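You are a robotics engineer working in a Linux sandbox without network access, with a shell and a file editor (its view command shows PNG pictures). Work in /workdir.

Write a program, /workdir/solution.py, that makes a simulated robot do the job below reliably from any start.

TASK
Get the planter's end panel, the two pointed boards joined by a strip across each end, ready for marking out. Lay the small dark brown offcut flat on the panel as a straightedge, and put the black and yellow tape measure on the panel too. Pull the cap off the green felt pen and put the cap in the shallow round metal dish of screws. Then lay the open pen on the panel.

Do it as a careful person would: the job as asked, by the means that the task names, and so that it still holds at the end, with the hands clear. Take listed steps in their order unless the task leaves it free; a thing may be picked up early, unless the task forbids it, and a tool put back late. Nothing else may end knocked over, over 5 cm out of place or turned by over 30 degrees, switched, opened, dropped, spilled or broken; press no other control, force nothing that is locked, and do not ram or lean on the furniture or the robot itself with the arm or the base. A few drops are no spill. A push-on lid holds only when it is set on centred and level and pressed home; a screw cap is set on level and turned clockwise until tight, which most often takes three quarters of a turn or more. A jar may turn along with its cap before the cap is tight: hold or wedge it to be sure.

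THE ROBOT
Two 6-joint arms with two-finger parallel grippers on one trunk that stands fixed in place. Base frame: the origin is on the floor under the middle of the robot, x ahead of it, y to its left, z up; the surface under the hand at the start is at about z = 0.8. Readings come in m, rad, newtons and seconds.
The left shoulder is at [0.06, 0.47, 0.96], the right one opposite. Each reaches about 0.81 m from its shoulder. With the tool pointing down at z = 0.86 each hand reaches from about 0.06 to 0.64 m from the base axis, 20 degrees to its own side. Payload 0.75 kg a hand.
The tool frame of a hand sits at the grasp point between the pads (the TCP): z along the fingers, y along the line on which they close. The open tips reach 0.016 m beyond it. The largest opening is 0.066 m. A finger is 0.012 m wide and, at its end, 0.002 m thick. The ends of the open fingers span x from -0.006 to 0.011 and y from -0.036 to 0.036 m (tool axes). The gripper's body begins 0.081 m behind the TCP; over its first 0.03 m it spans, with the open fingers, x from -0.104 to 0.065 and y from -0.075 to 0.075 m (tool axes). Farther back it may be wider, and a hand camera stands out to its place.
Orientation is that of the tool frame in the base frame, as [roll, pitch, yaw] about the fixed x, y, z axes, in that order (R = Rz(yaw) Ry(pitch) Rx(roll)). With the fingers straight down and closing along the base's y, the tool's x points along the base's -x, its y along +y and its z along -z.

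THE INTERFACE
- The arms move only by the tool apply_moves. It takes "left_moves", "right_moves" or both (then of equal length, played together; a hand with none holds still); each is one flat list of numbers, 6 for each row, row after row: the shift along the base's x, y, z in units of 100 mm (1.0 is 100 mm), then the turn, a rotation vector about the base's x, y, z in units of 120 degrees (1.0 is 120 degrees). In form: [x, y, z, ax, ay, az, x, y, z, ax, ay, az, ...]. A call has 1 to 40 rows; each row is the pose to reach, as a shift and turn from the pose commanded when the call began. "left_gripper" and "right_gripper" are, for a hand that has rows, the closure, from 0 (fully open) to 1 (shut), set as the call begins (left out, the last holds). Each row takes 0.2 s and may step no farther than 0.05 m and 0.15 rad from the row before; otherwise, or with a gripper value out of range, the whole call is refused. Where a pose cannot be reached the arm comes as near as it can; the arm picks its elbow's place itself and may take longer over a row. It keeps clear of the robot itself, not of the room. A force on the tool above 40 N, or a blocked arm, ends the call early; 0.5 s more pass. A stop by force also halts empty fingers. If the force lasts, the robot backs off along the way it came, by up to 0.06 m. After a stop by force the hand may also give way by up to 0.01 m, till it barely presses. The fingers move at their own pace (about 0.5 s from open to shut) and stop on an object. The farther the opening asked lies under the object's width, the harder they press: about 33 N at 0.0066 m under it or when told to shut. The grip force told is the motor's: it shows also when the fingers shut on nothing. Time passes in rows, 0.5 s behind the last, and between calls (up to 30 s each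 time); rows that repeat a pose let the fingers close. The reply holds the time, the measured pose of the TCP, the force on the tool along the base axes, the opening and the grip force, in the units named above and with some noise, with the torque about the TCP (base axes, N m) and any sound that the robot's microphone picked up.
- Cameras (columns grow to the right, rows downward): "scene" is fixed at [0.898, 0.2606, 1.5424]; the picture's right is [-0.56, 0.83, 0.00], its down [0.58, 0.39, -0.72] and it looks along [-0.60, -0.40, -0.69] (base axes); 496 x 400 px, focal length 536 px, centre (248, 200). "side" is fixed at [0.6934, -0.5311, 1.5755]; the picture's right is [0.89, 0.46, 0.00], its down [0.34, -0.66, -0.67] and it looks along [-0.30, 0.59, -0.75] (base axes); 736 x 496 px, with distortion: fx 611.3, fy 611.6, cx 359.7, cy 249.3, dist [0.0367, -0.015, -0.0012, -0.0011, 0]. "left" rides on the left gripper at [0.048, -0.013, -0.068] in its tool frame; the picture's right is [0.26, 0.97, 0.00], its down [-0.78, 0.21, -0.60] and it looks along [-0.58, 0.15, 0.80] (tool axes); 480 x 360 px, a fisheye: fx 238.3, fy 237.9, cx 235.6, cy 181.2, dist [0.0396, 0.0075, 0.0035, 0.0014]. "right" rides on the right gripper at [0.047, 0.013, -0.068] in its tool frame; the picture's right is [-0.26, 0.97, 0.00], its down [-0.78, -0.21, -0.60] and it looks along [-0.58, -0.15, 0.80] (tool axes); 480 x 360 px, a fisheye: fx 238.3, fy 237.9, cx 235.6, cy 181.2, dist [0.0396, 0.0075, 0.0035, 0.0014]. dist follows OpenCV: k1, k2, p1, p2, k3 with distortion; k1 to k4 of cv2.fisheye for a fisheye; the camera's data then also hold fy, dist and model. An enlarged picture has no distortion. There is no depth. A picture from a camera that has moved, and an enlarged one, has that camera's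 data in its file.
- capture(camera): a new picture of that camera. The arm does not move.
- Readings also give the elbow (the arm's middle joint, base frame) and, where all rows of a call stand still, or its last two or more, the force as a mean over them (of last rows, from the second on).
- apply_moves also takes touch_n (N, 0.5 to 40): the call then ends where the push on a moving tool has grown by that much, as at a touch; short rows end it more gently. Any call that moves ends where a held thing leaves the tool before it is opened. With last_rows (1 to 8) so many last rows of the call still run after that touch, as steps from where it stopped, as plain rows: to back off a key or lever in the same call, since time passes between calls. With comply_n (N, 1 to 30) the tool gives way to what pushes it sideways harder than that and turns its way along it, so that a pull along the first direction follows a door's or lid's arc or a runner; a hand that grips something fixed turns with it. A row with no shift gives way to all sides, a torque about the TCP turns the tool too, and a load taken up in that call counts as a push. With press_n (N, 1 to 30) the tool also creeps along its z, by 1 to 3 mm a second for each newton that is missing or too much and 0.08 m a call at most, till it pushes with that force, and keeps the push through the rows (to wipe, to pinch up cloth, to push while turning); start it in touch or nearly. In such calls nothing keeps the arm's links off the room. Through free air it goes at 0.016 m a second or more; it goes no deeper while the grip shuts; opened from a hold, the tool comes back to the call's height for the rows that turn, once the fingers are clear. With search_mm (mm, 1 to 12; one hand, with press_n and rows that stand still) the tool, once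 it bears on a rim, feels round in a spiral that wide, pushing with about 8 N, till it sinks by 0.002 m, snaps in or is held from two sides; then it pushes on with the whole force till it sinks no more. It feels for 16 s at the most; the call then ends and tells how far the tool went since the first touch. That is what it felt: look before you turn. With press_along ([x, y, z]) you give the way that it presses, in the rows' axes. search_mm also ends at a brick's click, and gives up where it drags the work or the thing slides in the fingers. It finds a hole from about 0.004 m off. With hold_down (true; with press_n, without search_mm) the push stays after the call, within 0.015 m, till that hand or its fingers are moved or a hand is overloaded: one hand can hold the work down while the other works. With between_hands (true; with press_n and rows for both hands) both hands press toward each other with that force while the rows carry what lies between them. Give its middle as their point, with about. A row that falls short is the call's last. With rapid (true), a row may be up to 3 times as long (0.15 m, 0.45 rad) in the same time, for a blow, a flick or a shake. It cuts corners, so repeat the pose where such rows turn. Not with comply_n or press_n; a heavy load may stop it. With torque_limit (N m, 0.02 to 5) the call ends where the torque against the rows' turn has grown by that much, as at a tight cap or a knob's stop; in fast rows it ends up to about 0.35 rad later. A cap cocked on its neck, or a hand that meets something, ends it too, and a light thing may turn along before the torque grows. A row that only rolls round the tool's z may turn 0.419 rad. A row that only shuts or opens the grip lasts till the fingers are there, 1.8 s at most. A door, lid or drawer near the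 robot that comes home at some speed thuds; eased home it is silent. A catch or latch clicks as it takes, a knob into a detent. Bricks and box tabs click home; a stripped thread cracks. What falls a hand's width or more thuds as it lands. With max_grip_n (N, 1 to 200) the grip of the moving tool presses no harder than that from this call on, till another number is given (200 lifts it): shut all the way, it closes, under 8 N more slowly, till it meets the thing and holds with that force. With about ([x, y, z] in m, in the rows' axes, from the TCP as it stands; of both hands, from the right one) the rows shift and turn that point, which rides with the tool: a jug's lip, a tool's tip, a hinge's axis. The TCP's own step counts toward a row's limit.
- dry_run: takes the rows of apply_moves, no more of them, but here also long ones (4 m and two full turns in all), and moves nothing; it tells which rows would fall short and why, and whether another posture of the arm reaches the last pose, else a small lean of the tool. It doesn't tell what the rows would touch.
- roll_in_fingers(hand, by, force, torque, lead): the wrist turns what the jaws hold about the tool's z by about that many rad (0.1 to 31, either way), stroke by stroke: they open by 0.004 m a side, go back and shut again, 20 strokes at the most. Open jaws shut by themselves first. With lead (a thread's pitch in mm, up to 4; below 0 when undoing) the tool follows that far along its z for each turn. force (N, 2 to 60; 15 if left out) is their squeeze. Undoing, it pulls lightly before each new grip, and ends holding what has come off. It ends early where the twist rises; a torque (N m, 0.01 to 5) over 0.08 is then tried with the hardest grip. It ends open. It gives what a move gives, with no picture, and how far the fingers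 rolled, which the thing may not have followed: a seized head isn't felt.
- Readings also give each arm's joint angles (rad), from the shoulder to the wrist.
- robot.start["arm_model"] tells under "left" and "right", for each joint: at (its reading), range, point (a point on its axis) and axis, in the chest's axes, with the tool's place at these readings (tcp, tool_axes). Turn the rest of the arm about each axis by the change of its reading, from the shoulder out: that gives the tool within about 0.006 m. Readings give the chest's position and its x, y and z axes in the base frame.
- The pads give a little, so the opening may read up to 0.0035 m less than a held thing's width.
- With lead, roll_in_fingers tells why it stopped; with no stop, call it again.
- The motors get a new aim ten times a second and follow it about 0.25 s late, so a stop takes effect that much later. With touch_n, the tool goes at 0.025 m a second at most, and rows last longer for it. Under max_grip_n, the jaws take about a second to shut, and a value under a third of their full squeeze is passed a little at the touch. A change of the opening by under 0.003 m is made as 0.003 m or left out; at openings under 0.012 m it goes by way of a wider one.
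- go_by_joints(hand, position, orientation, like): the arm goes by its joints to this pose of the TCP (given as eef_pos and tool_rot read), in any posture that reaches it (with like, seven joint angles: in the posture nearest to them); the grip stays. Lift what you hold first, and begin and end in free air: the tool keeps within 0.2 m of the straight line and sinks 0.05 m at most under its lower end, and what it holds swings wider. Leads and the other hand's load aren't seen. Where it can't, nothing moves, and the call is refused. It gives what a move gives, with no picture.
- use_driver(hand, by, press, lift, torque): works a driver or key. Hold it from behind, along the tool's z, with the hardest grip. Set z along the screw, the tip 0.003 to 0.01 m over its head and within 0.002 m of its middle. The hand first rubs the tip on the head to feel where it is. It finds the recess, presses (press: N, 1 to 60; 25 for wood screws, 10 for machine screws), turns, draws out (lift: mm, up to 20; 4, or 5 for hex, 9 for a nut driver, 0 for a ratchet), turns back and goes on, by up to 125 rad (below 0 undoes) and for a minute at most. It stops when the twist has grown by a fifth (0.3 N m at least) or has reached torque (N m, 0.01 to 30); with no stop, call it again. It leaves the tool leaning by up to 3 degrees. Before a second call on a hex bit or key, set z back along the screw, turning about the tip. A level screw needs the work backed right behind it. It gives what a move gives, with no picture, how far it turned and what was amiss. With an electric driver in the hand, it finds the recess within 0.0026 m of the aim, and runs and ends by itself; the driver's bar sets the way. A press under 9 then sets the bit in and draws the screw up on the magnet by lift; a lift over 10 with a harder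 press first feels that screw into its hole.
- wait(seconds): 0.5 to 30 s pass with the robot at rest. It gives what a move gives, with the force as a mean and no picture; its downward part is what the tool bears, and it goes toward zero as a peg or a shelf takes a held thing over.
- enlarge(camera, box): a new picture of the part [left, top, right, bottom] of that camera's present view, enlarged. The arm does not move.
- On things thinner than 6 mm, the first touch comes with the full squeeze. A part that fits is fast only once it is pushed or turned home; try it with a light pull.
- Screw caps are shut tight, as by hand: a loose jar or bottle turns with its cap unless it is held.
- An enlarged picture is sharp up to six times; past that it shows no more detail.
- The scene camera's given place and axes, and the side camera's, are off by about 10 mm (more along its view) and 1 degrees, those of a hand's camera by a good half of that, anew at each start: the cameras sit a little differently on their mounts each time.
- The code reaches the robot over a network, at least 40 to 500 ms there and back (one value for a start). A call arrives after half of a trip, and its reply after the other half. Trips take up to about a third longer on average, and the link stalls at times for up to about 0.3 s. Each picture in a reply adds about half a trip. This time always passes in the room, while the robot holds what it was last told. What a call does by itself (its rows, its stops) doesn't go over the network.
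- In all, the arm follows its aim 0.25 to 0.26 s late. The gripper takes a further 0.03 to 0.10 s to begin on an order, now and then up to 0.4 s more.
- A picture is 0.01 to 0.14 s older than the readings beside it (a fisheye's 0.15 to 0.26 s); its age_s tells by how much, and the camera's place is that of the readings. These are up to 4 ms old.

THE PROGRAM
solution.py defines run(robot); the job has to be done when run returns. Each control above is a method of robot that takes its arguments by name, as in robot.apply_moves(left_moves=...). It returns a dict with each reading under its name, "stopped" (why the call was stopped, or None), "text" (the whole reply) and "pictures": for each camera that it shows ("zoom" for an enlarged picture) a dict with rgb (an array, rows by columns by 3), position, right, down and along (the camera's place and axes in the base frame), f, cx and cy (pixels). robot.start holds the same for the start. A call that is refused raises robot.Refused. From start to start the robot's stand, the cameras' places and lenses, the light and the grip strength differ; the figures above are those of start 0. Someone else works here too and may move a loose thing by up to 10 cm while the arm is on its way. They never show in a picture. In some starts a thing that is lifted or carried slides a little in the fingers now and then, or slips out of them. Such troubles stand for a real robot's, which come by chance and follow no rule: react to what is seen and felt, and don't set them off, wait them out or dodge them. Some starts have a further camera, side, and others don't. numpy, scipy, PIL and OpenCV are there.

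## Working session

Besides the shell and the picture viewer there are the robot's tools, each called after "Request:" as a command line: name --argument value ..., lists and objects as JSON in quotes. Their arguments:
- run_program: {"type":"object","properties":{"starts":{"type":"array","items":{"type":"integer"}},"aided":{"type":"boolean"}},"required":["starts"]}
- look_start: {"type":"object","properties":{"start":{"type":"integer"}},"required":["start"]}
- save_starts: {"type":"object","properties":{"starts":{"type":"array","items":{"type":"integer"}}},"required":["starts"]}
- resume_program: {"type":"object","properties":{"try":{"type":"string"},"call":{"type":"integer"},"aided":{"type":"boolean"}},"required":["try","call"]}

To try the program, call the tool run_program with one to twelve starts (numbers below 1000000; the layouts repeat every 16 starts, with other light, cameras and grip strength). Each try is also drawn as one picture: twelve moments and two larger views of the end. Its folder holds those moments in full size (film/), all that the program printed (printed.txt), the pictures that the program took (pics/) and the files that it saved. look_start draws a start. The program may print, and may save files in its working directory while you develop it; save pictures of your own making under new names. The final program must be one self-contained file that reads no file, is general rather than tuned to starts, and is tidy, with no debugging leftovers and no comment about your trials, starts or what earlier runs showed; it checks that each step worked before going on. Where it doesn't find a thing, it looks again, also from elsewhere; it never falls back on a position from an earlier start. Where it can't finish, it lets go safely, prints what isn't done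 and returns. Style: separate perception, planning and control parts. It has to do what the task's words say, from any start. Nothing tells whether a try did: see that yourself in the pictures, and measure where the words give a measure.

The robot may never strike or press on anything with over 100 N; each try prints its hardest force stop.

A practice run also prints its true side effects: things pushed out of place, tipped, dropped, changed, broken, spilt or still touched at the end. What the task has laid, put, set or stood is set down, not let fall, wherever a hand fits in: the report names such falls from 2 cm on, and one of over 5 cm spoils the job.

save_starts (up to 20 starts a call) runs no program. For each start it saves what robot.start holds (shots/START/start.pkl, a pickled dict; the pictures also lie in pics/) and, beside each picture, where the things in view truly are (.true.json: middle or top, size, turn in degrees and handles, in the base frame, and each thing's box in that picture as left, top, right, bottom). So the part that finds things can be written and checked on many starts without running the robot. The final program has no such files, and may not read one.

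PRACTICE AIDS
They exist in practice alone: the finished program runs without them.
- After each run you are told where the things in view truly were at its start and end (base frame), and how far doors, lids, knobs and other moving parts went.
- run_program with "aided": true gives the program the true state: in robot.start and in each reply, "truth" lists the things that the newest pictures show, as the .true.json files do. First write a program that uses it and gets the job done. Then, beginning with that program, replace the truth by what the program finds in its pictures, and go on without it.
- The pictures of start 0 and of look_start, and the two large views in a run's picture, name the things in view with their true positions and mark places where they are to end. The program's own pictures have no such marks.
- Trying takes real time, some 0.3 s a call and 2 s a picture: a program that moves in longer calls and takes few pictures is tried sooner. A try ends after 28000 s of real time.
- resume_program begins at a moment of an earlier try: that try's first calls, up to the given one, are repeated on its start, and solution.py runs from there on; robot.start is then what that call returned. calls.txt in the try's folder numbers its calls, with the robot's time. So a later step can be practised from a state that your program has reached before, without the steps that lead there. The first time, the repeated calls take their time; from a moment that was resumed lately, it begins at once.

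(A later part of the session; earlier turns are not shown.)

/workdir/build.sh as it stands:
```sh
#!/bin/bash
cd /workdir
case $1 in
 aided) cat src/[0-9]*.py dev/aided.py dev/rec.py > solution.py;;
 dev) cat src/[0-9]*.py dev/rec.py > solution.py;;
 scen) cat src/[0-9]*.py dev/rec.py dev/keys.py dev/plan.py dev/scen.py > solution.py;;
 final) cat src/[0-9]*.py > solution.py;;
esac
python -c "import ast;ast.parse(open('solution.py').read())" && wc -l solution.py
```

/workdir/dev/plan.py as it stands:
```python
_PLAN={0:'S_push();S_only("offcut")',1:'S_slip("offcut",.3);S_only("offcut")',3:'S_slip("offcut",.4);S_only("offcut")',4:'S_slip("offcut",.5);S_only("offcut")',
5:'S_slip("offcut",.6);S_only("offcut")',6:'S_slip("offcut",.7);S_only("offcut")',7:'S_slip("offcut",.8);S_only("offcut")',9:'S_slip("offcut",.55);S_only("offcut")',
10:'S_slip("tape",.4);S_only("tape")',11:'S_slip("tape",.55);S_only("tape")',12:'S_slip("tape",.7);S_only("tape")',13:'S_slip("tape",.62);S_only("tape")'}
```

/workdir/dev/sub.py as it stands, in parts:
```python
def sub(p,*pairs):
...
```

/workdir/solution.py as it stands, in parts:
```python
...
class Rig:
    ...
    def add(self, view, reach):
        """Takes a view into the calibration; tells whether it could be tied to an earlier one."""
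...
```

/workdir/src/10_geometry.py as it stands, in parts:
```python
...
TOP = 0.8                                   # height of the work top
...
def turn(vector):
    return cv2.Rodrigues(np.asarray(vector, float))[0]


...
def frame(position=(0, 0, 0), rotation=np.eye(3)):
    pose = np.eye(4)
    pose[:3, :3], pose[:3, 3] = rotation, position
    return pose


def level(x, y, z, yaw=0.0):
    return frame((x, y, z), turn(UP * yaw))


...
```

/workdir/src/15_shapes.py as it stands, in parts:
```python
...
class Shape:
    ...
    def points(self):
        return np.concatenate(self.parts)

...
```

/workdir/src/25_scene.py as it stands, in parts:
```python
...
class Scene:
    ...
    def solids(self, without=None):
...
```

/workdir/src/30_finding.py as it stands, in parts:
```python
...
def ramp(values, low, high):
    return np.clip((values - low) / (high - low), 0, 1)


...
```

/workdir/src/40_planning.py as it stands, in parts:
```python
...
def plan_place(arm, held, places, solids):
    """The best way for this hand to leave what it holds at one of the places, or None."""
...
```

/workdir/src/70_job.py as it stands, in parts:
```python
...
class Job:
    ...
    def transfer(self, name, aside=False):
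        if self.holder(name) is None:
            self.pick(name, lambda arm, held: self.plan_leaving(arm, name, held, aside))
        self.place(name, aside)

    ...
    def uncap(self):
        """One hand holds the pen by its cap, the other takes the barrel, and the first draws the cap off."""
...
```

```bash
cd /workdir; cat src/40_planning* src/60_motion*
```

```text
# ======================================================================================
# Planning
# ======================================================================================

HOVER = 0.045               # a hand comes to a grasp or a place from this far above
CLEAR = 0.012               # height kept over everything on the way
PULL = 0.045                # how far the cap is drawn off
TAKE_AT = 0.042             # where the second hand holds the pen
LEANS = (0, 10, 18, 25, 30, 35, 40)
MARGINS = ((0.008, 0), (0.004, 2), (0.002, 4))      # room left round obstacles, and the cost of so little
HOMES = {"offcut": (-0.02, 0.054), "tape": (0.052, -0.060), "open pen": (-0.015, -0.008)}   # from the bay's middle


@dataclass(frozen=True, eq=False)
class Move:
    """A hand's pose for taking or leaving a thing, and how far its fingers are open there."""
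    hand: str
    pose: np.ndarray
    opening: float
    cost: float = 0.0
    shift: tuple = (0.0, 0.0, 0.0)      # how far it goes on from there when it pushes


def strain(arm, pose):
    """How awkward a pose is for an arm: its stretch, the twist of its wrist, and a wrist that is nearly straight."""
    x, y, z = carry(pose, arm.wrist) - arm.shoulder
    stretch, bearing = math.hypot(x, y, z) / arm.span, math.atan2(y, x)
    twist = abs(wrapped(heading(-pose[:3, 0]) - bearing))
    if stretch > 0.955 or twist > 2.7 or math.hypot(x, y) < 0.17:
        return np.inf
    slope = math.acos(stretch) - math.atan2(z, math.hypot(x, y))
    out, aside, up = pose[:3, 2] @ turn(UP * bearing)
    bend = 0.6 * abs(aside) - out * math.sin(slope) - up * math.cos(slope)
    if bend < 0.15:
        return np.inf
    return (max(stretch - 0.82, 0) / 0.08) ** 2 + (twist / 1.8) ** 4 + (max(0.4 - bend, 0) / 0.15) ** 2


def reaches(arm, *poses):
    return all(arm.joints_for(shifted(pose, UP * rise)) is not None for pose in poses for rise in (0, HOVER))


def cheapest(options):
    """What goes with the finite costs among (cost, ...) tuples, the cheapest first."""
    return sorted((option for option in options if option[0] < np.inf), key=lambda option: option[0])


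def gripping(thing, spot, facing, lean):
    """The tool's pose that closes across a thing at a spot along it, facing along it or against it."""
    axes = pointing(np.degrees(heading(thing.pose[:3, 0] * facing)), lean)
    lowest = (hand_parts(0)[0] @ axes[2]).min()
    return frame(carry(thing.pose, [spot, 0, 0]) - UP * (thing.shape.bite + lowest), axes)


def held_in(tool, thing):
    """The thing in the tool's axes once the fingers have squared and centred it."""
    pose = inverse(tool) @ thing.pose
    spot = carry(pose, [thing.shape.spot, 0, 0]) * [1, 0, 1]
    along = unit(pose[:3, 0] * [1, 0, 1])
    across = np.array([0, -np.sign(along[0]), 0])
    return Thing(thing.shape, frame(spot - along * thing.shape.spot, np.c_[along, across, np.cross(along, across)]))


def panel_places(panel, name, shape):
    """Places (cost, pose) that lie wholly on the boards between the strips, square with the panel."""
    away = 1 if panel.pose[0, 0] > 0 else -1
    home = BAY.mean(axis=0) + away * np.array(HOMES[name])
    places = []
    for quarter in range(4):
        outline = carry(level(0, 0, 0, quarter * np.pi / 2), shape.points)[:, :2]
        low, high = BAY[0] - outline.min(axis=0) + 0.01, BAY[1] - outline.max(axis=0) - 0.01
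        for x, y in itertools.product(*[np.linspace(a, b, int((b - a) / 0.012) + 2) for a, b in zip(low, high)]):
            cost = (np.hypot(x - home[0], y - home[1]) / 0.025) ** 2 + 3 * (quarter % 2)
            places.append((cost, panel.pose @ level(x, y, BOARD + shape.rest, quarter * np.pi / 2)))
    return places


def dish_places(dish, screws):
    """Places (cost, pose) for the cap that keep the fingers over the rim, the farther from the screws the better."""
    places = []
    for angle, radius, facing in itertools.product(np.radians(np.arange(0, 360, 10)), (0.0265, 0.013, 0), (1, -1)):
        pose = level(*dish.middle, angle) @ level(radius, 0, DISH_HEIGHT + CAP.bite + 0.002, facing * np.pi / 2)
        near = np.abs(carry(inverse(pose), dish.middle + screws)[:, :2]) - [0.0185, 0]
        crowd = np.exp(-(np.linalg.norm(np.maximum(near, 0), axis=1) / 0.008) ** 2).sum()
        places.append((100 * crowd / max(len(screws), 1), pose))
    return places


def spare_places(scene, shape, near):
    """Places (cost, pose) on the part of the top that has borne things, best close to `near` and pointing ahead."""
    steps, places = np.arange(-0.24, 0.25, 0.03), []
    for dx, dy, yaw in itertools.product(steps, 2 * steps, np.radians(np.arange(-180, 180, 30))):
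        pose = level(near[0] + dx, near[1] + dy, TOP + shape.rest, yaw)
        if scene.bears(carry(pose, shape.points)):
            places.append(((np.hypot(dx, dy) / 0.05) ** 2 + 3 * yaw ** 2, pose))
    return places


def plan_place(arm, held, places, solids):
    """The best way for this hand to leave what it holds at one of the places, or None."""
    tools = [(cost, pose, pose @ inverse(held.pose)) for cost, pose in places]
    options = cheapest((cost + strain(arm, tool), pose, tool) for cost, pose, tool in tools)
    opening, moves = min(held.shape.width + (0.004 if held.shape is CAP else 0.009), WIDEST), []
    for margin, risk in MARGINS:
        terrain = Terrain(solids, margin)
        for cost, pose, tool in options:
            if terrain.gap(carry(pose, held.shape.underside)) < -0.002:
                continue
            points = carry(tool, hand_points(opening))
            rise, jut = max(-terrain.gap(points), 0), pose[2, 3] - held.shape.rest - points[:, 2].min()
            if rise < np.clip(jut + 0.004, held.shape.bite, 0.018) and reaches(arm, tool):
                moves.append(Move(arm.hand, shifted(tool, UP * rise), opening, cost + risk))
                break
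    return min(moves, key=lambda move: move.cost, default=None)


def plan_grasp(arms, thing, solids, sequel, leans=LEANS, facings=(1, -1)):
    """The best way to take a thing, or None. sequel(arm, held) plans the move that follows."""
    tools = [(arm, lean, gripping(thing, thing.shape.spot, facing, lean))
             for arm in arms for facing in facings for lean in leans]
    options = cheapest((strain(arm, tool) + (lean / 30) ** 2, arm, tool) for arm, lean, tool in tools)
    sequels = [sequel(arm, held_in(tool, thing)) for _, arm, tool in options]
    options = cheapest((cost + move.cost, arm, tool) for (cost, arm, tool), move in zip(options, sequels) if move)
    moves = []
    for (margin, risk), spare in zip(MARGINS, (0.022, 0.014, 0.008)):
        terrain, opening = Terrain(solids, margin), min(thing.shape.width + spare, WIDEST)
        for cost, arm, tool in options:
            rise = max(-terrain.gap(carry(tool, hand_points(opening))), 0)
            if rise < thing.shape.bite - 0.002 and reaches(arm, tool):
                moves.append(Move(arm.hand, shifted(tool, UP * rise), opening, cost + risk))
                break
    return min(moves, key=lambda move: move.cost, default=None)


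def plan_stroke(arms, thing, shift, solids):
    """The best way for shut fingertips to get behind a thing and slide it by shift, or None."""
    way, options = unit(shift), []
    for arm, swing, lean, aside in itertools.product(arms, range(-60, 61, 15), (*LEANS, 45, 50), (0, -0.012, 0.012)):
        axes = pointing(np.degrees(heading(thing.middle - arm.shoulder)) + swing, lean)
        tip = min(hand_parts(0)[0] @ axes.T, key=lambda corner: corner[2])
        tool = frame(thing.middle + aside * np.cross(UP, way) - tip, axes)
        cost = strain(arm, shifted(tool, -0.04 * way)) + strain(arm, shifted(tool, shift))
        options.append((cost + (lean / 30) ** 2 + 200 * abs(aside), arm, tool))
    others, itself, points = Terrain(solids, 0.004), Terrain(thing.solids, 0.005), hand_points(0)
    for cost, arm, tool in cheapest(options):
        near = carry(tool, points[points[:, 2] > -0.065])
        back = next((back for back in np.arange(0.01, 0.1, 0.003) if itself.gap(near - back * way) > 0), 0.1)
        poses = [shifted(tool, share * shift - back * way) for share in (0, 0.5, 1)]
        if all(others.gap(carry(pose, points)) > 0 for pose in poses) and reaches(arm, *poses):
            return Move(arm.hand, poses[0], 0.0, cost, shift + 0.006 * way)
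    return None


def plan_push(arms, scene, name):
    """A stroke that slides a thing to where it can be grasped, or None."""
    thing, solids, ends = scene.things[name], scene.solids(name), []
    bare, wide, under = Terrain(solids), Terrain(solids, 0.008), carry(thing.pose, thing.shape.underside)
    for quarter, slant, distance in itertools.product(range(4), (0, -0.3, 0.3), (0.035, 0.055, 0.08)):
        shift = distance * turn(UP * (heading(thing.pose[:3, 0]) + quarter * np.pi / 2 + slant))[:, 0]
        gaps = [bare.gap(under + share * shift) for share in (0.25, 0.5, 0.75)] + [wide.gap(under + shift)]
        if min(gaps) > -0.003 and scene.bears(under + shift):
            end = thing.moved(frame(shift - UP * gaps[-1]))
            grasp = plan_grasp(arms, end, solids, lambda arm, held: Move(arm.hand, held.pose, 0))
            ends.append((distance / 0.05 + 3 * abs(slant) + (grasp.cost if grasp else np.inf), shift))
    return next(filter(None, (plan_stroke(arms, thing, shift, solids) for _, shift in cheapest(ends))), None)


def taking(pen):
    """The second hand's pose on the barrel of a pen that is held out."""
    return shifted(gripping(Thing(BARREL, pen.pose), TAKE_AT, -1, 35), -UP * 0.002)


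def plan_handover(giver, taker, held, near, solids):
    """The pose in which one hand holds the pen out to the other, low and close to `near`, or None."""
    options, steps = [], np.arange(-0.15, 0.16, 0.03)
    towards = heading(taker.shoulder - giver.shoulder)
    for dx, dy, rise, swing, roll in itertools.product(steps, steps, (0, 0.02), np.arange(-0.6, 0.7, 0.3), (0, -0.4, 0.4)):
        pen = level(near[0] + dx, near[1] + dy, TOP + 0.044 + rise, towards + swing) @ frame(rotation=turn([roll, 0, 0]))
        give = pen @ inverse(held.pose)
        cost = strain(giver, give) + (np.hypot(dx, dy) / 0.05) ** 2 + 50 * rise + abs(roll)
        if cost < np.inf:
            take = taking(Thing(PEN, pen))
            options.append((cost + 3 * strain(taker, take), pen, give, take))
    terrain, shut, wide = Terrain(solids, 0.01), hand_points(CAP.width), hand_points(0.04)
    for _, pen, give, take in cheapest(options):
        drawn = shifted(give, -PULL * pen[:3, 0])
        points = [carry(give, shut), carry(take, wide), carry(drawn, shut), carry(pen, PEN.underside)]
        if terrain.gap(np.concatenate(points)) > CLEAR and KDTree(points[0]).query(points[1])[0].min() > 0.03 \
                and reaches(giver, give, drawn) and reaches(taker, take):
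            return give
    return None


def plan_viewpoint(arm, point, swing, solids):
    """A pose from which the hand's camera sees a point well, or None."""
    terrain = Terrain(solids, 0.02)
    for lean, distance in itertools.product((0, 10, 20, 30, 40), (0.21, 0.28)):
        axes = pointing(np.degrees(heading(point - arm.shoulder)) + swing, lean)
        pose = frame(point - axes @ (distance * unit(np.array([-0.42, 0, 1])) + arm.camera[:3, 3]), axes)
        if strain(arm, pose) < 3 and terrain.gap(carry(pose, hand_points(WIDEST))) > CLEAR and reaches(arm, pose):
            return pose
    return None


def straight_way(arm, joints, target, step):
    """Poses on the straight line to target, turned as an even change of the joints would turn the tool."""
    start, goal = arm.true_pose(joints), arm.joints_for(target)
    if goal is None:
        raise Failure(f"the {arm.hand} hand cannot reach its goal")
    shift = (target - start)[:3, 3]
    swing = max(angle_between(start, target), np.abs(goal - joints).max())
    count = int(1.3 * max(np.linalg.norm(shift) / step, swing / 0.11)) + 1
    times = np.arange(1, count + 1) / count
    times -= 0.3 * np.sin(2 * np.pi * times) / (2 * np.pi)
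    return [arm.within_reach(frame(start[:3, 3] + t * shift, arm.true_pose(joints + t * (goal - joints))[:3, :3]))
            for t in times]


def travelling_height(way, points, solids):
    """The least height of the TCP at which these points of the tool clear everything along the way."""
    terrain = Terrain(solids, 0.012)
    return max(pose[2, 3] + CLEAR - terrain.gap(carry(pose, points)) for pose in way)


# ======================================================================================
# Control: moving and looking
# ======================================================================================

class Body:
    """The robot, driven in true poses through the calibration."""

    def __init__(self, robot):
        self.robot, self.state = robot, robot.start
        self.rig = Rig(robot.start)
        self.arms = self.rig.arms
        self.lead = {hand: np.zeros(6) for hand in HANDS}
        self.held = {}          # hand -> (name, thing in the tool's axes)

    def joints(self, hand):
        arm = self.arms[hand]
        rough = np.array(self.state[hand + "_joint angles"])[arm.JOINTS]
        fine = arm.solve(arm.read_pose(self.state), rough)
        return rough if fine is None else fine

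    def pose(self, hand):
        return self.arms[hand].true_pose(self.joints(hand))

    def width(self, hand):
        return self.state[hand + "_width"]

    def rest(self, seconds=0.5):
        self.state = self.robot.wait(seconds=seconds)

    def view(self, camera, picture):
        view = self.rig.view(camera, picture, self.joints(camera) if camera in HANDS else None)
        view.robot = {hand: robot_parts(self.arms[hand], self.joints(hand), self.width(hand)) for hand in HANDS}
        view.loads = [solid for hand, (_, held) in self.held.items() for solid in held.moved(self.pose(hand)).solids]
        return view

    def look(self, camera):
        if camera in HANDS:
            self.rest(0.7)
        return self.view(camera, self.robot.capture(camera=camera)["pictures"][camera])

    def zooms(self, point, radius):
        """Enlarged pictures of the ball round point from those fixed cameras that have it in view."""
        views = []
        for camera in self.rig.fixed:
            whole = self.rig.view(camera, self.robot.start["pictures"][camera])
            middle, size = whole.project(point), np.array(whole.rgb.shape[1::-1])
            if whole.shows(middle):
                half = max(radius / whole.grain(point), size[1] / 12)
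                box = np.r_[np.maximum(middle - half, 0), np.minimum(middle + half, size)].astype(int).tolist()
                views.append(self.view(camera, self.robot.enlarge(camera=camera, box=box)["pictures"]["zoom"]))
        return views

    def play(self, hand, path, **options):
        """Runs through joint readings, each joint aimed ahead by what friction and weight take from it."""
        arm, lead, last = self.arms[hand], self.lead[hand], self.joints(hand)
        origin, rows = arm.chain(last + lead + arm.friction(last)[1])[0], [np.zeros(6)]
        for joints in path:
            slack, sag = arm.friction(joints)
            lead, last = np.clip(lead + 12 * (joints - last), -slack, slack), joints
            aim = arm.chain(joints + lead + sag)[0]
            row = np.r_[(aim - origin)[:3, 3], turn_of(aim[:3, :3] @ origin[:3, :3].T)]
            count = int(max(np.linalg.norm((row - rows[-1]).reshape(2, 3), axis=1) / [0.048, 0.145])) + 1
            rows += list(np.linspace(rows[-1], row, count + 1)[1:])
        rows = np.array(rows[1:] + rows[-1:]) / np.repeat([0.1, np.radians(120)], 3)
        try:
            self.state = self.robot.apply_moves(**{hand + "_moves": rows.ravel().tolist()}, **options)
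        except self.robot.Refused as refusal:
            raise Failure(f"a move of the {hand} hand was refused: {refusal}") from refusal
        if self.state["stopped"]:
            self.lead[hand] = np.zeros(6)
            kind = Failure if "left the tool" in self.state["stopped"] else Bump
            raise kind(f"the {hand} hand was stopped: {self.state['stopped']}")
        self.lead[hand] = np.clip(lead + last - self.joints(hand), -slack, slack)

    def follow(self, hand, poses):
        path = [self.joints(hand)]
        for pose in poses:
            path.append(self.arms[hand].joints_for(pose, path[-1]))
            if path[-1] is None:
                raise Failure(f"the {hand} hand has no way to its goal")
        self.play(hand, path[1:])

    def move(self, hand, target, step=0.03, within=0.003):
        """Takes the hand straight to target and corrects it until it is within that distance."""
        way = straight_way(self.arms[hand], self.joints(hand), target, step)
        for first in range(0, len(way), 18):
            self.follow(hand, way[first:first + 18])
        for _ in range(4):
            pose = self.pose(hand)
            miss = np.linalg.norm((target - pose)[:3, 3])
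            if miss > 0.04:
                raise Bump(f"the {hand} hand fell short of its goal")
            if miss < within and angle_between(pose, target) < 8 * within:
                break
            self.follow(hand, way[-1:])

    def raise_by(self, hand, rise, step=0.012):
        self.move(hand, self.arms[hand].within_reach(shifted(self.pose(hand), UP * rise)), step, 0.005)

    def lower(self, hand, target, beyond=0.0):
        """Lets the hand down from over target, step by step, until it meets something or is `beyond` past it."""
        floor = target[2, 3] - beyond
        if self.pose(hand)[2, 3] > target[2, 3] + 0.024:
            self.move(hand, shifted(target, UP * 0.02), 0.01, 0.004)
        free, stalls = [], 0
        for _ in range(20):
            height = self.pose(hand)[2, 3]
            if height < floor + 0.0008:
                break
            step = min(0.004 if height > target[2, 3] + 0.006 else 0.0025, height - floor)
            self.follow(hand, [shifted(target, UP * (height - step - target[2, 3]))])
            push = self.state[hand + "_ft_force"][2]
            if height - self.pose(hand)[2, 3] > 0.5 * step:
                free, stalls = free + [push], 0
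            else:
                stalls += 1
            if stalls and push > np.median(free[-4:] or [8.0]) + 4 or stalls == 4 or push > 22:
                break
        return self.pose(hand)[2, 3] - target[2, 3]

    def grip(self, hand, opening):
        self.play(hand, [self.joints(hand)], **{hand + "_gripper": float(np.clip(1 - opening / WIDEST, 0, 1))})
        return self.width(hand)
```

```bash
cd /workdir; cat src/70_job*
```

```text
# ======================================================================================
# Control: the job
# ======================================================================================

PARK = (0.30, 0.50, 1.05)
WAIT = (0.42, 0.36)
SURVEY = [(0.44, 0.32, 1.02, 0, 0), (0.48, 0.22, 0.96, 70, 0), (0.38, 0.18, 0.96, 0, 28),
          (0.42, 0.10, 0.97, -90, 25), (0.44, 0.12, 0.97, -20, 6), (0.36, 0.26, 0.95, -80, -8)]
FREE_HEIGHT = TOP + 0.1     # an empty hand travels at least this high
MOVED = 0.007               # a thing that is seen farther off than this is searched for anew
MOST_STEPS, MOST_FAILURES, MOST_BUMPS = 45, 10, 4
GOALS = {"offcut": "the offcut lying flat on the panel", "tape": "the tape measure on the panel",
         "cap": "the pen's cap in the dish", "open pen": "the open pen lying on the panel"}


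def mirrored(hand, x, y, z, yaw=0.0, lean=0.0):
    """A pose given for the left hand, for either hand."""
    return frame((x, SIDE[hand] * y, z), pointing(SIDE[hand] * yaw, lean))


def other_than(hand):
    return HANDS[1 - HANDS.index(hand)]


class Job:
    def __init__(self, robot):
        self.body, self.scene = Body(robot), Scene()
        self.things, self.held = self.scene.things, self.body.held
        self.calibrated = False
        self.unsure = set()                 # things that must be searched for before they are used
        self.laid = set()                   # things that a hand has set down in their place

    # ---- moving ----

    def free_hands(self):
        return [hand for hand in HANDS if hand not in self.held]

    def holder(self, name):
        return next((hand for hand, (held, _) in self.held.items() if held == name), None)

    def holds(self, hand, width):
        return -0.0045 < self.body.width(hand) - width < 0.004

    def check_holds(self):
        for hand, (name, thing) in self.held.items():
            if not self.holds(hand, thing.shape.width):
                raise Failure(f"the {name} has left the {hand} hand")

    def travel(self, hand, goal, within=0.003):
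        """Up as far as needed, across, and down to the goal."""
        body, start = self.body, self.body.pose(hand)
        distance, angle = np.linalg.norm((goal - start)[:3, 3]), angle_between(goal, start)
        if distance < within and angle < 8 * within:
            return
        points, step, height = hand_points(round(body.width(hand), 3)), 0.035, FREE_HEIGHT * (distance > 0.08)
        if hand in self.held:
            load = self.held[hand][1]
            points, step, height = np.r_[points, carry(load.pose, load.shape.underside)], 0.02, 0.0
        if np.linalg.norm((goal - start)[:2, 3]) > 0.01 or angle > 0.15:
            way = [start] + straight_way(body.arms[hand], body.joints(hand), goal, 0.015)
            height = max(height, travelling_height(way, points, self.scene.solids()))
            if start[2, 3] < height - 0.004:
                body.raise_by(hand, height - start[2, 3])
            if goal[2, 3] < height - 0.004:
                body.move(hand, body.arms[hand].within_reach(shifted(goal, UP * (height - goal[2, 3]))), step, 0.006)
                step = 0.012
        body.move(hand, goal, step, within)
        self.check_holds()

    def park(self, hand):
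        pose = self.body.pose(hand)
        if hand in self.held:
            self.travel(hand, frame((WAIT[0], SIDE[hand] * WAIT[1], pose[2, 3]), pose[:3, :3]), 0.03)
        else:
            self.travel(hand, mirrored(hand, *PARK), 0.03)

    def bring(self, hand, goal, within=0.003):
        """Takes a hand to a goal after getting the other one out of its way."""
        other = other_than(hand)
        if other not in self.held or np.linalg.norm((self.body.pose(other) - goal)[:2, 3]) < 0.19:
            self.park(other)
        self.travel(hand, goal, within)

    # ---- looking ----

    def survey(self):
        """Pictures of the whole top from the fixed cameras and the free hands."""
        body = self.body
        for hand in HANDS:
            self.park(hand)
        for camera in body.rig.fixed:
            yield body.look(camera)
        for hand in self.free_hands():
            body.grip(hand, WIDEST)
            for pose in (mirrored(hand, *pose) for pose in SURVEY):
                if body.arms[hand].joints_for(pose) is not None:
                    self.travel(hand, pose, 0.02)
                    yield body.look(hand)
            self.park(hand)

    def get_bearings(self):
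        """Calibrates arms and cameras on the top, and finds everything on it."""
        rig, views = self.body.rig, []
        for view in self.survey():
            rig.add(view, 0.07 if sum(other.camera == view.camera for other in views) < 3 else 0.03)
            views.append(view)
        if rig.polish() > 0.002:
            raise Failure("the cameras could not be brought to agree")
        rig.balance()
        self.calibrated = True
        for name in (*UNHANDLED, "offcut", "tape", "pen"):
            self.unsure.add(name)
            if self.locate(name, views) and name != "pen":
                self.scene.ground.append(np.concatenate(self.things[name].solids)[:, :2])
        self.scene.clutter = find_clutter(views, self.scene)

    def look_at(self, point):
        """Pictures of a place from two sides by the hand best suited, and from the fixed cameras."""
        arms, solids, views = self.body.arms, self.scene.solids(), []
        for hand in sorted(HANDS, key=lambda hand: (hand in self.held, np.linalg.norm(arms[hand].shoulder - point))):
            poses = [plan_viewpoint(arms[hand], point, swing, solids) for swing in (-35, 35, 0)]
            for pose in [pose for pose in poses if pose is not None][:2]:
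                self.bring(hand, pose, 0.01)
                if hand not in self.held and self.body.width(hand) < WIDEST - 0.005:
                    self.body.grip(hand, WIDEST)
                views.append(self.body.look(hand))
            if views:
                break
        return views + self.body.zooms(point, 0.2)

    def forget(self, *names):
        for name in names:
            self.things.pop(name, None)
            self.unsure.discard(name)

    def locate(self, name, views, near=None, sure=SURE):
        """Finds a thing in pictures and notes its place, and whether the pen has its cap on."""
        thing = find(name, views, self.scene, near)
        if thing is None and name in ("cap", "open pen") and not self.held:
            whole = find("pen", views, self.scene, near)
            if whole is not None and whole.shape is PEN and whole.clarity > 2 * SURE:
                self.forget("cap", "open pen")
                name, thing = "pen", whole
        if thing is None or thing.clarity < sure:
            return False
        if name == "pen" and thing.shape is BARREL:
            self.forget("pen")
            self.unsure.add("cap")
            name = "open pen"
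        if name == "dish":
            self.scene.screws = find_screws(views, thing)
        self.things[name] = thing
        self.unsure.discard(name)
        return True

    def search(self, name, views=()):
        """Finds a thing anew: in the pictures at hand, by a look round its last place, or all over the top."""
        self.unsure.add(name)
        if name in self.things:
            point = np.r_[self.things[name].middle[:2], TOP]
            if len(views) > 1 and self.locate(name, views, point, 0.55):
                return views
            views = self.look_at(point)
            if self.locate(name, views, point):
                return views
        views = list(self.survey())
        if not self.locate(name, views):
            if name != "screw box":
                raise Failure(f"the {name} cannot be found")
            self.forget(name)
        self.scene.clutter = find_clutter(views, self.scene)
        return views

    def notice(self, views, closely=None):
        """Checks all known things against new pictures, refitting the one named; tells whether any had moved."""
        moved = False
        for name, known in list(self.things.items()):
            if name in self.unsure or name not in self.things:
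                continue
            thing = confirm(known, views, name == closely)
            if thing is None or distance_between(known, thing) > MOVED:
                self.search(name, views)
                moved |= name not in self.things or distance_between(known, self.things[name]) > MOVED / 2
            elif name == closely:
                self.things[name] = thing
        return moved

    def check_load(self, hand, views):
        """Looks how a thing sits in the hand; tells whether it has slid."""
        name, held = self.held[hand]
        seen = confirm_held(held, self.body.pose(hand), views)
        if seen is None or distance_between(held, held_in(np.eye(4), seen)) < 0.005:
            return False
        self.held[hand] = (name, held_in(np.eye(4), seen))
        return True

    # ---- handling ----

    def approach(self, plan, anchor, rise):
        """Brings a hand over the move that plan() gives, planning anew until the pictures from there show no change.
        Returns the move as it follows from the last sight of the thing that it is anchored to."""
        for attempt in range(6):
            move = plan()
            hand, before, above = move.hand, self.things[anchor], shifted(move.pose, UP * rise)
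            gap = Terrain(self.scene.solids(), 0.006).gap(carry(above, hand_points(round(self.body.width(hand), 3))))
            if hand not in self.held and gap < CLEAR:
                self.body.grip(hand, move.opening)
            self.bring(hand, above)
            views = [self.body.look(hand)] + self.body.zooms(move.pose[:3, 3], 0.2)
            slid = hand in self.held and attempt < 3 and self.check_load(hand, views)
            if not self.notice(views, anchor) and not slid:
                self.bring(hand, above, 0.005)
                return replace(move, pose=self.things[anchor].pose @ inverse(before.pose) @ move.pose)
            if anchor not in self.things:
                break
        raise Failure(f"the {anchor} is not where it was thought to be")

    def middle_ground(self):
        """A place within easy reach of both hands, between the panel and the dish."""
        return (self.things["dish"].middle + self.things["panel"].middle) / 2

    def plan_leaving(self, arm, name, held, aside=False):
        if aside:
            places = spare_places(self.scene, held.shape, self.middle_ground())
        elif name == "cap":
            places = dish_places(self.things["dish"], self.scene.screws)
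        else:
            places = panel_places(self.things["panel"], name, held.shape)
        return plan_place(arm, held, places, self.scene.solids("pen" if name == "cap" and "pen" in self.things else name))

    def pick(self, name, sequel, **choices):
        """Takes a thing in a way that allows the move that sequel(arm, held) plans."""
        def plan():
            arms = [body.arms[hand] for hand in self.free_hands()]
            grasp = plan_grasp(arms, self.things[name], self.scene.solids(name), sequel, **choices)
            if grasp is None:
                raise Awkward(f"no hand can take the {name} as it lies")
            return grasp

        body = self.body
        grasp = self.approach(plan, name, HOVER)
        hand, shape = grasp.hand, self.things[name].shape
        body.grip(hand, grasp.opening)
        self.unsure.add(name)
        self.laid.discard(name)
        if body.lower(hand, grasp.pose, 0.003 if shape.colour == "green" else 0) > 0.55 * (shape.bite + shape.rest):
            raise Failure(f"the {hand} hand did not get round the {name}")
        body.grip(hand, 0)
        if not self.holds(hand, shape.width):
            raise Failure(f"the {hand} hand missed the {name}")
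        self.held[hand] = (name, held_in(body.pose(hand), self.things[name]))
        self.forget(name)
        body.raise_by(hand, 0.022, 0.008)
        self.check_holds()

    def let_go(self, hand):
        """Notes that what a hand held is now somewhere under it."""
        name, held = self.held.pop(hand)
        self.things[name] = held.moved(self.body.pose(hand))
        self.unsure.add(name)

    def release(self, hand, opening):
        self.let_go(hand)
        self.body.grip(hand, opening)
        self.body.raise_by(hand, 0.02, 0.006)
        self.body.raise_by(hand, 0.035)

    def place(self, name, aside=False):
        """Sets a held thing down in its place, or aside on the top."""
        def plan():
            move = self.plan_leaving(self.body.arms[hand], name, self.held[hand][1], aside)
            if move is None:
                raise Awkward(f"the {hand} hand has nowhere to put the {name}")
            return move

        hand, in_dish = self.holder(name), name == "cap" and not aside
        move = self.approach(plan, "dish" if in_dish else "panel", 0.028)
        self.body.lower(hand, move.pose, 0 if in_dish else 0.006)
        self.check_holds()
        self.laid.add(name)
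        self.release(hand, move.opening)

    def transfer(self, name, aside=False):
        if self.holder(name) is None:
            self.pick(name, lambda arm, held: self.plan_leaving(arm, name, held, aside))
        self.place(name, aside)

    def push(self, name):
        """Slides a thing that no hand can grasp to where one can."""
        def plan():
            move = plan_push([body.arms[hand] for hand in self.free_hands()], self.scene, name)
            if move is None:
                raise Awkward(f"the {name} can be neither taken nor slid")
            return move

        body = self.body
        move = self.approach(plan, name, HOVER + 0.01)
        body.grip(move.hand, 0)
        self.unsure.add(name)
        if body.lower(move.hand, move.pose) > 0.004:
            raise Failure(f"the {move.hand} hand did not get behind the {name}")
        body.move(move.hand, shifted(move.pose, move.shift), 0.004, 0.006)
        self.things[name] = self.things[name].moved(frame(move.shift))
        body.raise_by(move.hand, HOVER, 0.008)

    def plan_meeting(self, giver, held):
        taker, near = self.body.arms[other_than(giver.hand)], self.middle_ground() - [0.09, 0, 0]
        return plan_handover(giver, taker, held, near, self.scene.solids("pen"))

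    def take_pen(self):
        """Takes the pen by its cap, with a hand that can hold it out to the other and then reach the dish."""
        def sequel(arm, held):
            move = self.plan_leaving(arm, "cap", Thing(CAP, held.pose @ level(CAP_AT, 0, 0)))
            return move if move is not None and self.plan_meeting(arm, held) is not None else None

        self.pick("pen", sequel, leans=(25, 32), facings=(1,))

    def hold_out(self, giver, taker):
        """Holds the pen out with the second hand open before it; returns the pen as it is seen there."""
        body = self.body
        for _ in range(3):
            held = self.held[giver][1]
            give = self.plan_meeting(body.arms[giver], held)
            if give is None or abs(carry(held.pose, [PEN.spot, 0, 0])[0]) > 0.02:
                raise Awkward("the hands cannot meet at the pen")
            self.bring(giver, give)
            pen = held.moved(body.pose(giver))
            views = body.zooms(pen.middle, 0.2)
            if self.notice(views):
                continue
            self.bring(giver, give)
            body.grip(taker, 0.04)
            for offset in ((0, 0.045, -0.07), (0, 0, -0.045)):
                self.travel(taker, taking(pen) @ frame(offset))
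                views.append(body.look(taker))
            seen = confirm_held(held, body.pose(giver), views)
            if seen is None:
                raise Awkward("the pen is not seen in the hand")
            self.held[giver] = ("pen", held_in(np.eye(4), seen))
            if distance_between(held, seen) < 0.01:
                return seen.moved(body.pose(giver))
        raise Failure("the pen does not keep still in the hand")

    def uncap(self):
        """One hand holds the pen by its cap, the other takes the barrel, and the first draws the cap off."""
        body = self.body
        if self.holder("pen") is None:
            self.take_pen()
        giver = self.holder("pen")
        taker = other_than(giver)
        pen = self.hold_out(giver, taker)
        goal = taking(pen)
        for _ in range(3):
            body.move(taker, goal, 0.008, 0.0025)
            if (np.abs((body.pose(taker) - goal)[:3, 3] @ pen.pose[:3, :3]) < [0.008, 0.004, 0.0035]).all():
                break
        body.grip(taker, 0)
        if not self.holds(taker, BARREL.width):
            raise Failure("the second hand missed the pen")
        before = {hand: body.pose(hand) for hand in HANDS}
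        with suppress(Failure):
            body.move(giver, shifted(before[giver], -PULL * pen.pose[:3, 0]), 0.004, 0.006)
        body.rest()
        drawn = sum(way * (body.pose(hand) - before[hand])[:3, 3] for hand, way in ((giver, -1), (taker, 1)))
        keepers = [hand for hand in HANDS if self.holds(hand, PEN.width)]
        if len(keepers) == 2 and drawn @ pen.pose[:3, 0] > PULL / 2:
            self.held[giver] = ("cap", held_in(before[giver], Thing(CAP, pen.pose @ level(CAP_AT, 0, 0))))
            self.held[taker] = ("open pen", held_in(before[taker], Thing(BARREL, pen.pose @ level(BARREL_AT, 0, 0))))
            return
        if keepers == [taker]:
            self.held[taker] = (self.held.pop(giver)[0], held_in(before[taker], pen))
        raise (Awkward if len(keepers) == 1 else Failure)("the cap did not come off into the hand")

    # ---- the whole ----

    def undone(self):
        return [name for name in GOALS if name not in self.laid or name in self.unsure or name not in self.things
                or not self.scene.in_place(name)]

    def recover(self):
        """Notes what the hands have lost and takes the empty ones up and clear."""
        body = self.body
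        body.rest(1.0)
        for hand, (_, held) in list(self.held.items()):
            if not self.holds(hand, held.shape.width):
                self.let_go(hand)
        for hand in self.free_hands():
            if body.pose(hand)[2, 3] < FREE_HEIGHT - 0.01:
                if body.width(hand) > 0.003:
                    body.grip(hand, body.width(hand) + 0.008)
                body.raise_by(hand, FREE_HEIGHT - body.pose(hand)[2, 3])

    def make_way(self, name):
        """Changes how things lie when there is no plan for one of them."""
        self.recover()
        if self.holder(name) is None and name in GOALS and name not in self.unsure and self.scene.in_place(name):
            self.laid.add(name)
        elif self.held:
            self.place(name if self.holder(name) else next(iter(self.held.values()))[0], aside=True)
        elif name not in self.unsure:
            try:
                self.transfer(name, aside=True)
            except Awkward:
                if self.holder(name) is None:
                    self.push(name)

    def review(self):
        """A last look at everything, which leaves the hands clear; tells whether all is still in place."""
        self.notice(self.look_at(self.things["dish"].middle))
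        for _ in range(3):
            for hand in HANDS:
                self.park(hand)
            if not self.notice([view for base in BASES for view in self.body.zooms(self.things[base].middle, 0.22)]):
                break
        for hand in HANDS:
            self.park(hand)
        return not self.undone()

    def advance(self):
        """Does the next step; tells whether all is done."""
        if not self.calibrated:
            self.get_bearings()
        in_hand = [name for name in ("offcut", "tape", "pen", "cap") if self.holder(name)]
        name = next(iter(in_hand + self.undone()), None)
        if name == "cap" and "pen" in {*self.things, *self.unsure}:
            name = "pen"
        lost = [other for other in SHAPES if other in self.unsure and (other in self.things or other in (*BASES, name))]
        if lost:
            self.notice(self.search(lost[0]))
            return False
        if name is None:
            return self.review()
        try:
            self.uncap() if name == "pen" else self.transfer(name)
        except Awkward as awkward:
            print(f"{awkward}; making way")
            self.make_way(name)
        return False

    def give_up(self):
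        """Sets down whatever is held, takes the hands away and tells what is not done."""
        with suppress(Failure):
            self.recover()
        for hand, (name, held) in list(self.held.items()):
            with suppress(Failure):
                self.place(name, aside=True)
            if hand in self.held:
                with suppress(Failure):
                    pose = self.body.pose(hand)
                    drop = Terrain(self.scene.solids()).gap(np.concatenate(held.moved(pose).solids))
                    self.body.lower(hand, shifted(pose, -UP * drop), 0.01)
                with suppress(Failure):
                    self.release(hand, held.shape.width + 0.01)
        for hand in HANDS:
            with suppress(Failure):
                self.park(hand)
        print("Not done: " + ("; ".join(GOALS[name] for name in self.undone()) or "the last check"))

    def work(self):
        failures, troubled = [], False
        for _ in range(MOST_STEPS):
            try:
                if troubled:
                    self.recover()
                troubled = False
                if self.advance():
                    print("Done: the panel is ready for marking out")
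                    return
            except Failure as failure:
                print(f"{failure}; trying again")
                failures, troubled = failures + [type(failure)], True
                if len(failures) == MOST_FAILURES or failures.count(Bump) == MOST_BUMPS:
                    break
        self.give_up()


def run(robot):
    Job(robot).work()
```

```bash
cd /workdir; cat dev/scen.py dev/rec.py dev/sub.py; cat dev/keys.py | head -20
```

```text
# ---- dev: scenarios
def _once(cls,fn,when,after=None,before=None):
    g=getattr(cls,fn); st=[0]
    def f(s,*a,**k):
        hit=not st[0] and when(s,*a)
        if hit: st[0]=1
        if hit and before: before(s,*a)
        out=g(s,*a,**k)
        if hit and after: after(s,*a)
        return out
    setattr(cls,fn,f)
def _drop(j,name,roll=0,rise=0):
    h=j.holder(name); b=j.body
    if rise or roll:
        P=b.pose(h); b.move(h,frame(P[:3,3]+UP*rise,turn(np.radians(roll)*unit(P[:3,0]*[1,1,0]))@P[:3,:3]))
    print('FAULT drop',name,(b.pose(h)[:3,3]*1000).round())
    b.grip(h,min(b.width(h)+.02,WIDEST)); b.rest(1); b.grip(h,0)
def _belief(j,name,dx,dy,yaw=0,riders=()):
    t=j.things[name]; M=level(t.middle[0]+dx,t.middle[1]+dy,0,np.radians(yaw))@inverse(level(*t.middle[:2],0))
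    for n in (name,*riders): j.things[n]=j.things[n].moved(M)
    print('FAULT belief',name,dx,dy,yaw)
def _shove(j,name,dx,dy,yaw=0):
    old=j.things[name]; goal=frame(old.middle+[dx,dy,0],turn(UP*np.radians(yaw))@old.pose[:3,:3])
    pl=lambda arm,held: plan_place(arm,held,[(0,goal)],j.scene.solids(name))
    j.pick(name,pl); h=j.holder(name); m=pl(j.body.arms[h],j.held[h][1])
    j.bring(h,shifted(m.pose,UP*.028)); j.body.lower(h,m.pose,.006); j.release(h,m.opening); j.park(h)
    j.things[name]=old; j.unsure.discard(name); print('FAULT shoved',name,(goal[:3,3]*1000).round(),yaw)
def _poke(j,name,dx,dy,back,z=.012,hand='left',lean=30,yaw=0):
    old=j.things[name]; d=np.array([dx,dy,0.]); P=frame(np.r_[old.middle[:2],TOP+z+.008]-unit(d)*(back+.012),pointing(yaw,lean))
    j.bring(hand,shifted(P,UP*.06)); j.body.grip(hand,0); j.body.lower(hand,P); j.body.move(hand,shifted(P,d+unit(d)*.004),.004)
    j.body.move(hand,shifted(P,d-unit(d)*.02+UP*.03),.008); j.body.raise_by(hand,.08); j.park(hand); j.body.grip(hand,WIDEST)
    print('FAULT poked',name,dx,dy)
_T=lambda *a:True
def S_push(dx=.085,dy=.0): _once(Job,'get_bearings',_T,lambda j:_poke(j,'offcut',dx,dy,.025,lean=45))
def S_drop_pen(): _once(Job,'take_pen',_T,lambda j:_drop(j,'pen',rise=.02))
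def S_drop_cap(): _once(Job,'uncap',_T,lambda j:_drop(j,'cap'))
def S_drop_open():_once(Job,'uncap',_T,lambda j:_drop(j,'open pen'))
def S_drop_tape(roll=55):_once(Job,'pick',lambda j,n,*a:n=='tape',lambda j,*a:_drop(j,'tape',roll=roll,rise=.03))
def S_drop_late(name):_once(Body,'lower',lambda b,h,*a:h in b.held and b.held[h][0]==name,before=lambda b,h,*a:_drop(_JOB[0],name,rise=.02))
def S_no_side(robot): robot.start['pictures'].pop('side',None); print('FAULT no side')
def S_dish(): _once(Job,'uncap',_T,lambda j:_belief(j,'dish',-.05,.06))
def S_panel(): _once(Job,'place',lambda j,n,*a:n=='offcut',lambda j,*a:_belief(j,'panel',.03,-.05,15,('offcut',)))
def S_shove(name,*a): _once(Job,'get_bearings',_T,lambda j:_shove(j,name,*a))
def S_pull():
    _once(Body,'move',lambda b,h,t,*a:a==(.004,.006),before=lambda b,h,*a:(print('FAULT loose pull'),b.grip(other_than(h),.02)),after=lambda b,h,*a:b.grip(other_than(h),0))
def S_give_up():
    def boom(j):
        globals()['MOST_FAILURES']=1; raise Failure('FAULT give up')
    _once(Job,'uncap',_T,boom)
_JOB=[]; _once(Job,'__init__',_T,lambda j,*a:_JOB.append(j))
_run2=_run
def _run(robot):
    s=_KEYS.get(tuple(round(float(x),4) for x in robot.start['pictures']['scene']['position']))
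    if s in _PLAN: print('FAULT plan',_PLAN[s]); exec(_PLAN[s],globals(),{'robot':robot})
    _run2(robot)
def S_slip(name,frac):
    g=Body.move; st=[0]
    def f(b,h,t,*a,**k):
        if not st[0] and h in b.held and b.held[h][0]==name and np.linalg.norm((t-b.pose(h))[:2,3])>.04:
            st[0]=1; way=straight_way(b.arms[h],b.joints(h),t,.01); g(b,h,way[int(frac*(len(way)-1))],.02,.03); _drop(_JOB[0],name)
            raise Failure('FAULT slip')
        return g(b,h,t,*a,**k)
    Body.move=f
def S_only(*names):
    for k in list(GOALS):
        if k not in names: GOALS.pop(k)


# ---- dev: recorder
import pickle as _pickle, sys as _sys, traceback as _tb, time as _time
_CALLS=[]; _VIEWS=[]; _ASKS=[]; TAPE_STANDING,TAPE_LYING,TAPE_LYING2=TAPES; _HOOK=[]
class _Rec:
    def __init__(s,r): s._r=r; s.start=r.start; s.Refused=r.Refused
    def __getattr__(s,n):
        def f(**k):
            out=getattr(s._r,n)(**k); _CALLS.append((n,k,out))
            for h in _HOOK: out=h(s._r,n,k,out)
            odd=[l for l in out['text'].split('\n') if not l.startswith(('time_s','left','right','chest')) and l.strip()]
            if n in('apply_moves','wait') and (out.get('stopped') or odd): print('  !call',len(_CALLS),out.get('stopped'),' | '.join(odd)[:300])
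            if len(_CALLS)>1200: raise RuntimeError('too many calls')
            return out
        return f
_view=Body.view
def _bview(s,camera,picture):
    v=_view(s,camera,picture); v.truth=_CALLS[-1][2].get('truth',[]); v.call=len(_CALLS); _VIEWS.append(v); return v
Body.view=_bview
def _tdump(t): return None if t is None else ([k for k,v in globals().items() if v is t.shape][0],t.pose,t.clarity)
def _tstr(t): return 'None' if t is None else f'{_tdump(t)[0]} {(t.middle*1000).round(1)} yaw {np.degrees(heading(t.pose[:3,0])):.1f} pitch {np.degrees(np.arcsin(t.pose[2,0])):.0f} c={t.clarity:.2f}'
_SUP=[]; _support=support
def support(t,v): _SUP.append(_support(t,v)); return _SUP[-1]
def _wrap_ask(fn):
    g=globals()[fn]
    def f(*a):
        t0=_time.process_time(); _SUP.clear(); out=g(*a); views=[x for x in a if isinstance(x,list)][0]; sc=[x for x in a if isinstance(x,Scene)]
        _ASKS.append(dict(fn=fn,args=[_tdump(x) if isinstance(x,Thing) else x for x in a if not isinstance(x,(list,Scene))],views=[v.call for v in views],things={k:_tdump(t) for k,t in sc[0].things.items()} if sc else {},clutter=sc[0].clutter if sc else [],out=_tdump(out) if isinstance(out,Thing) else out))
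        if fn=='confirm' and out is a[0]: return out
        extra=(f'd={1000*distance_between(a[0],out):.1f} ' if fn.startswith('confirm') and out is not None else '')+('s=%.2f/%.1f'%max(_SUP) if _SUP else '')
        print(f'  [{len(_CALLS)}] #{len(_ASKS)-1} {fn}',a[0] if isinstance(a[0],str) else _tdump(a[0])[0] if isinstance(a[0],Thing) else '',len(views),'->',_tstr(out) if isinstance(out,Thing) or out is None else len(out),extra,f'{_time.process_time()-t0:.1f}s')
        return out
    globals()[fn]=f
for _fn in ('find','confirm','confirm_held','find_screws','find_clutter'): _wrap_ask(_fn)
def _wrap_m(cls,fn):
    g=getattr(cls,fn)
    def f(s,hand,*a,**k):
        n=len(_CALLS); out=g(s,hand,*a,**k); b=s if cls is Body else s.body; P=b.pose(hand)
        miss=f'miss {((P-a[0])[:3,3]*1000).round(1)} {np.degrees(angle_between(P,a[0])):.1f}deg' if a and isinstance(a[0],np.ndarray) else ''
        print(f'[{len(_CALLS)}] {fn} {hand} {(P[:3,3]*1000).round(0)} yaw {np.degrees(heading(-P[:3,0])):.0f} lean {np.degrees(np.arccos(-P[2,2])):.0f} {miss} n={len(_CALLS)-n} F={b.state[hand+"_ft_force"]} w={b.width(hand)} t={b.state["time_s"]}')
        return out
    setattr(cls,fn,f)
for _c,_fn in ((Body,'lower'),(Body,'grip'),(Body,'move')): _wrap_m(_c,_fn)
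_polish=Rig.polish
def _pol(s):
    m=_polish(s); print(f'polish {m*1000:.2f} mm ties {len(s.ties)}',{c:sum(c in(a.camera,b.camera) for a,b in s.ties) for c in s.white}); return m
Rig.polish=_pol
_run=run
def run(robot):
    out=_sys.stdout; log=open('log.txt','w',buffering=1)
    class Tee:
        def write(s,x):
            log.write(x)
            if 'trying again' in x or 'making way' in x or 'one: ' in x or x.startswith('FAULT'): out.write(f'[{len(_CALLS)}] '+x[:120]+'\n')
        def flush(s): pass
    _sys.stdout=Tee(); np.set_printoptions(suppress=True,linewidth=200)
    try: _run(_Rec(robot))
    except Exception: log.write(_tb.format_exc()); out.write(_tb.format_exc()[-600:])
    finally:
        _sys.stdout=out; print(len(_CALLS),'calls')
        _pickle.dump(dict(start={k:v for k,v in robot.start.items() if k!='pictures'},calls=[(n,k,{a:b for a,b in r.items() if a!='pictures'}) for n,k,r in _CALLS],views={v.call:{k:x for k,x in v.__dict__.items() if not isinstance(x,np.ndarray) or x.ndim<2 or k in('rgb','pose','told')} for v in _VIEWS},asks=_ASKS),open('rec.pkl','wb'))
def sub(p,*pairs):
    p='/workdir/src/'+[f for f in __import__('os').listdir('/workdir/src') if f.startswith(p)][0]
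    s=open(p).read()
    for a,b in pairs:
        if isinstance(a,tuple):
            i=s.index(a[0]); j=s.index(a[1],i); s=s[:i]+b+s[j:]
        else:
            assert s.count(a)==1,(p,a,s.count(a))
            s=s.replace(a,b)
    open(p,'w').write(s)
_KEYS={(0.898, 0.2606, 1.5424): 0, (0.8165, 0.8914, 1.597): 1, (0.6848, -0.4743, 1.5307): 2, (0.9566, -0.7093, 1.769): 3, (1.0741, 0.1278, 1.4603): 4, (0.8456, 0.4544, 1.4615): 5, (0.8804, -0.3023, 1.5906): 6, (1.0145, 0.2261, 1.4997): 7, (0.9397, 0.2545, 1.5115): 8, (0.9112, 0.7606, 1.6381): 9, (0.6599, 0.7679, 1.7598): 10, (0.7248, -0.5047, 1.5214): 11, (0.7604, 0.3659, 1.5786): 12, (1.4401, -0.1054, 1.7465): 13, (0.7293, 0.3701, 1.6071): 14, (0.8382, 0.3684, 1.5216): 15}
```

```bash
cd /workdir; ./build.sh final; awk 'length>120{print FILENAME": "FNR": "length}' src/*.py; python - <<'E'
import ast,re,collections
s=open('solution.py').read(); t=ast.parse(s)
names=collections.Counter(re.findall(r'[A-Za-z_][A-Za-z_0-9]*',s))
defs=set()
for n in ast.walk(t):
    if isinstance(n,(ast.FunctionDef,ast.ClassDef)): defs.add(n.name)
    if isinstance(n,ast.Name) and isinstance(n.ctx,ast.Store): defs.add(n.id)
    if isinstance(n,ast.Attribute) and isinstance(n.ctx,ast.Store): defs.add(n.attr)
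    if isinstance(n,ast.alias): defs.add(n.asname or n.name)
    if isinstance(n,ast.arg): defs.add(n.arg)
print([d for d in defs if names[d]<2])
# unused locals
for f in ast.walk(t):
    if isinstance(f,ast.FunctionDef):
        st={n.id for n in ast.walk(f) if isinstance(n,ast.Name) and isinstance(n.ctx,ast.Store)}|{a.arg for a in f.args.args}
        ld={n.id for n in ast.walk(f) if isinstance(n,ast.Name) and isinstance(n.ctx,ast.Load)}
        u=st-ld-{'_','self'}
        if u: print(f.name,u)
E
```

```text
1795 solution.py
src/30_finding.py: 16: 121
src/30_finding.py: 50: 123
src/40_planning.py: 177: 123
src/40_planning.py: 178: 121
src/70_job.py: 229: 122
[]
balance {'white'}
```

```bash
cd /workdir; python - <<'E'
import sys; sys.path.insert(0,'dev')
from sub import sub
sub('30',
("""        return np.maximum(ramp(light, -0.4, -0.9) * ramp(warm, 0.22, 0.1), ramp(np.minimum(green, warm / 2), 0.12, 0.25))
""","""        yellow = ramp(np.minimum(green, warm / 2), 0.12, 0.25)
        return np.maximum(ramp(light, -0.4, -0.9) * ramp(warm, 0.22, 0.1), yellow)
"""),
("""    np.add.at(edges, tuple(np.round(points[:, :2].T / cell + half).astype(int)), (normals @ [1, 1j, 0]) ** 2 / len(points))
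""","""    cells = np.round(points[:, :2].T / cell + half).astype(int)
    np.add.at(edges, tuple(cells), (normals @ [1, 1j, 0]) ** 2 / len(points))
"""))
sub('40',
("""    options, steps = [], np.arange(-0.15, 0.16, 0.03)
""","""    options, steps, swings = [], np.arange(-0.15, 0.16, 0.03), np.arange(-0.6, 0.7, 0.3)
"""),
("""(0, 0.02), np.arange(-0.6, 0.7, 0.3), (0, -0.4, 0.4)):
        pen = level(near[0] + dx, near[1] + dy, TOP + 0.044 + rise, towards + swing) @ frame(rotation=turn([roll, 0, 0]))
""","""(0, 0.02), swings, (0, -0.4, 0.4)):
        pen = level(near[0] + dx, near[1] + dy, TOP + 0.044 + rise, towards + swing)
        pen = pen @ frame(rotation=turn([roll, 0, 0]))
"""))
sub('70',
("""        return plan_place(arm, held, places, self.scene.solids("pen" if name == "cap" and "pen" in self.things else name))
""","""        source = "pen" if name == "cap" and "pen" in self.things else name
        return plan_place(arm, held, places, self.scene.solids(source))
"""),
("""            self.uncap() if name == "pen" else self.transfer(name)
""","""            if name == "pen":
                self.uncap()
            else:
                self.transfer(name)
"""))
sub('20',
("""        for camera, white in self.white.items():
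""","""        for camera in self.white:
"""),
("""                white += np.median""","""                self.white[camera] += np.median"""))
E
./build.sh dev; awk 'length>120{print FILENAME": "FNR": "length}' src/*.py
```

```text
1864 solution.py
```

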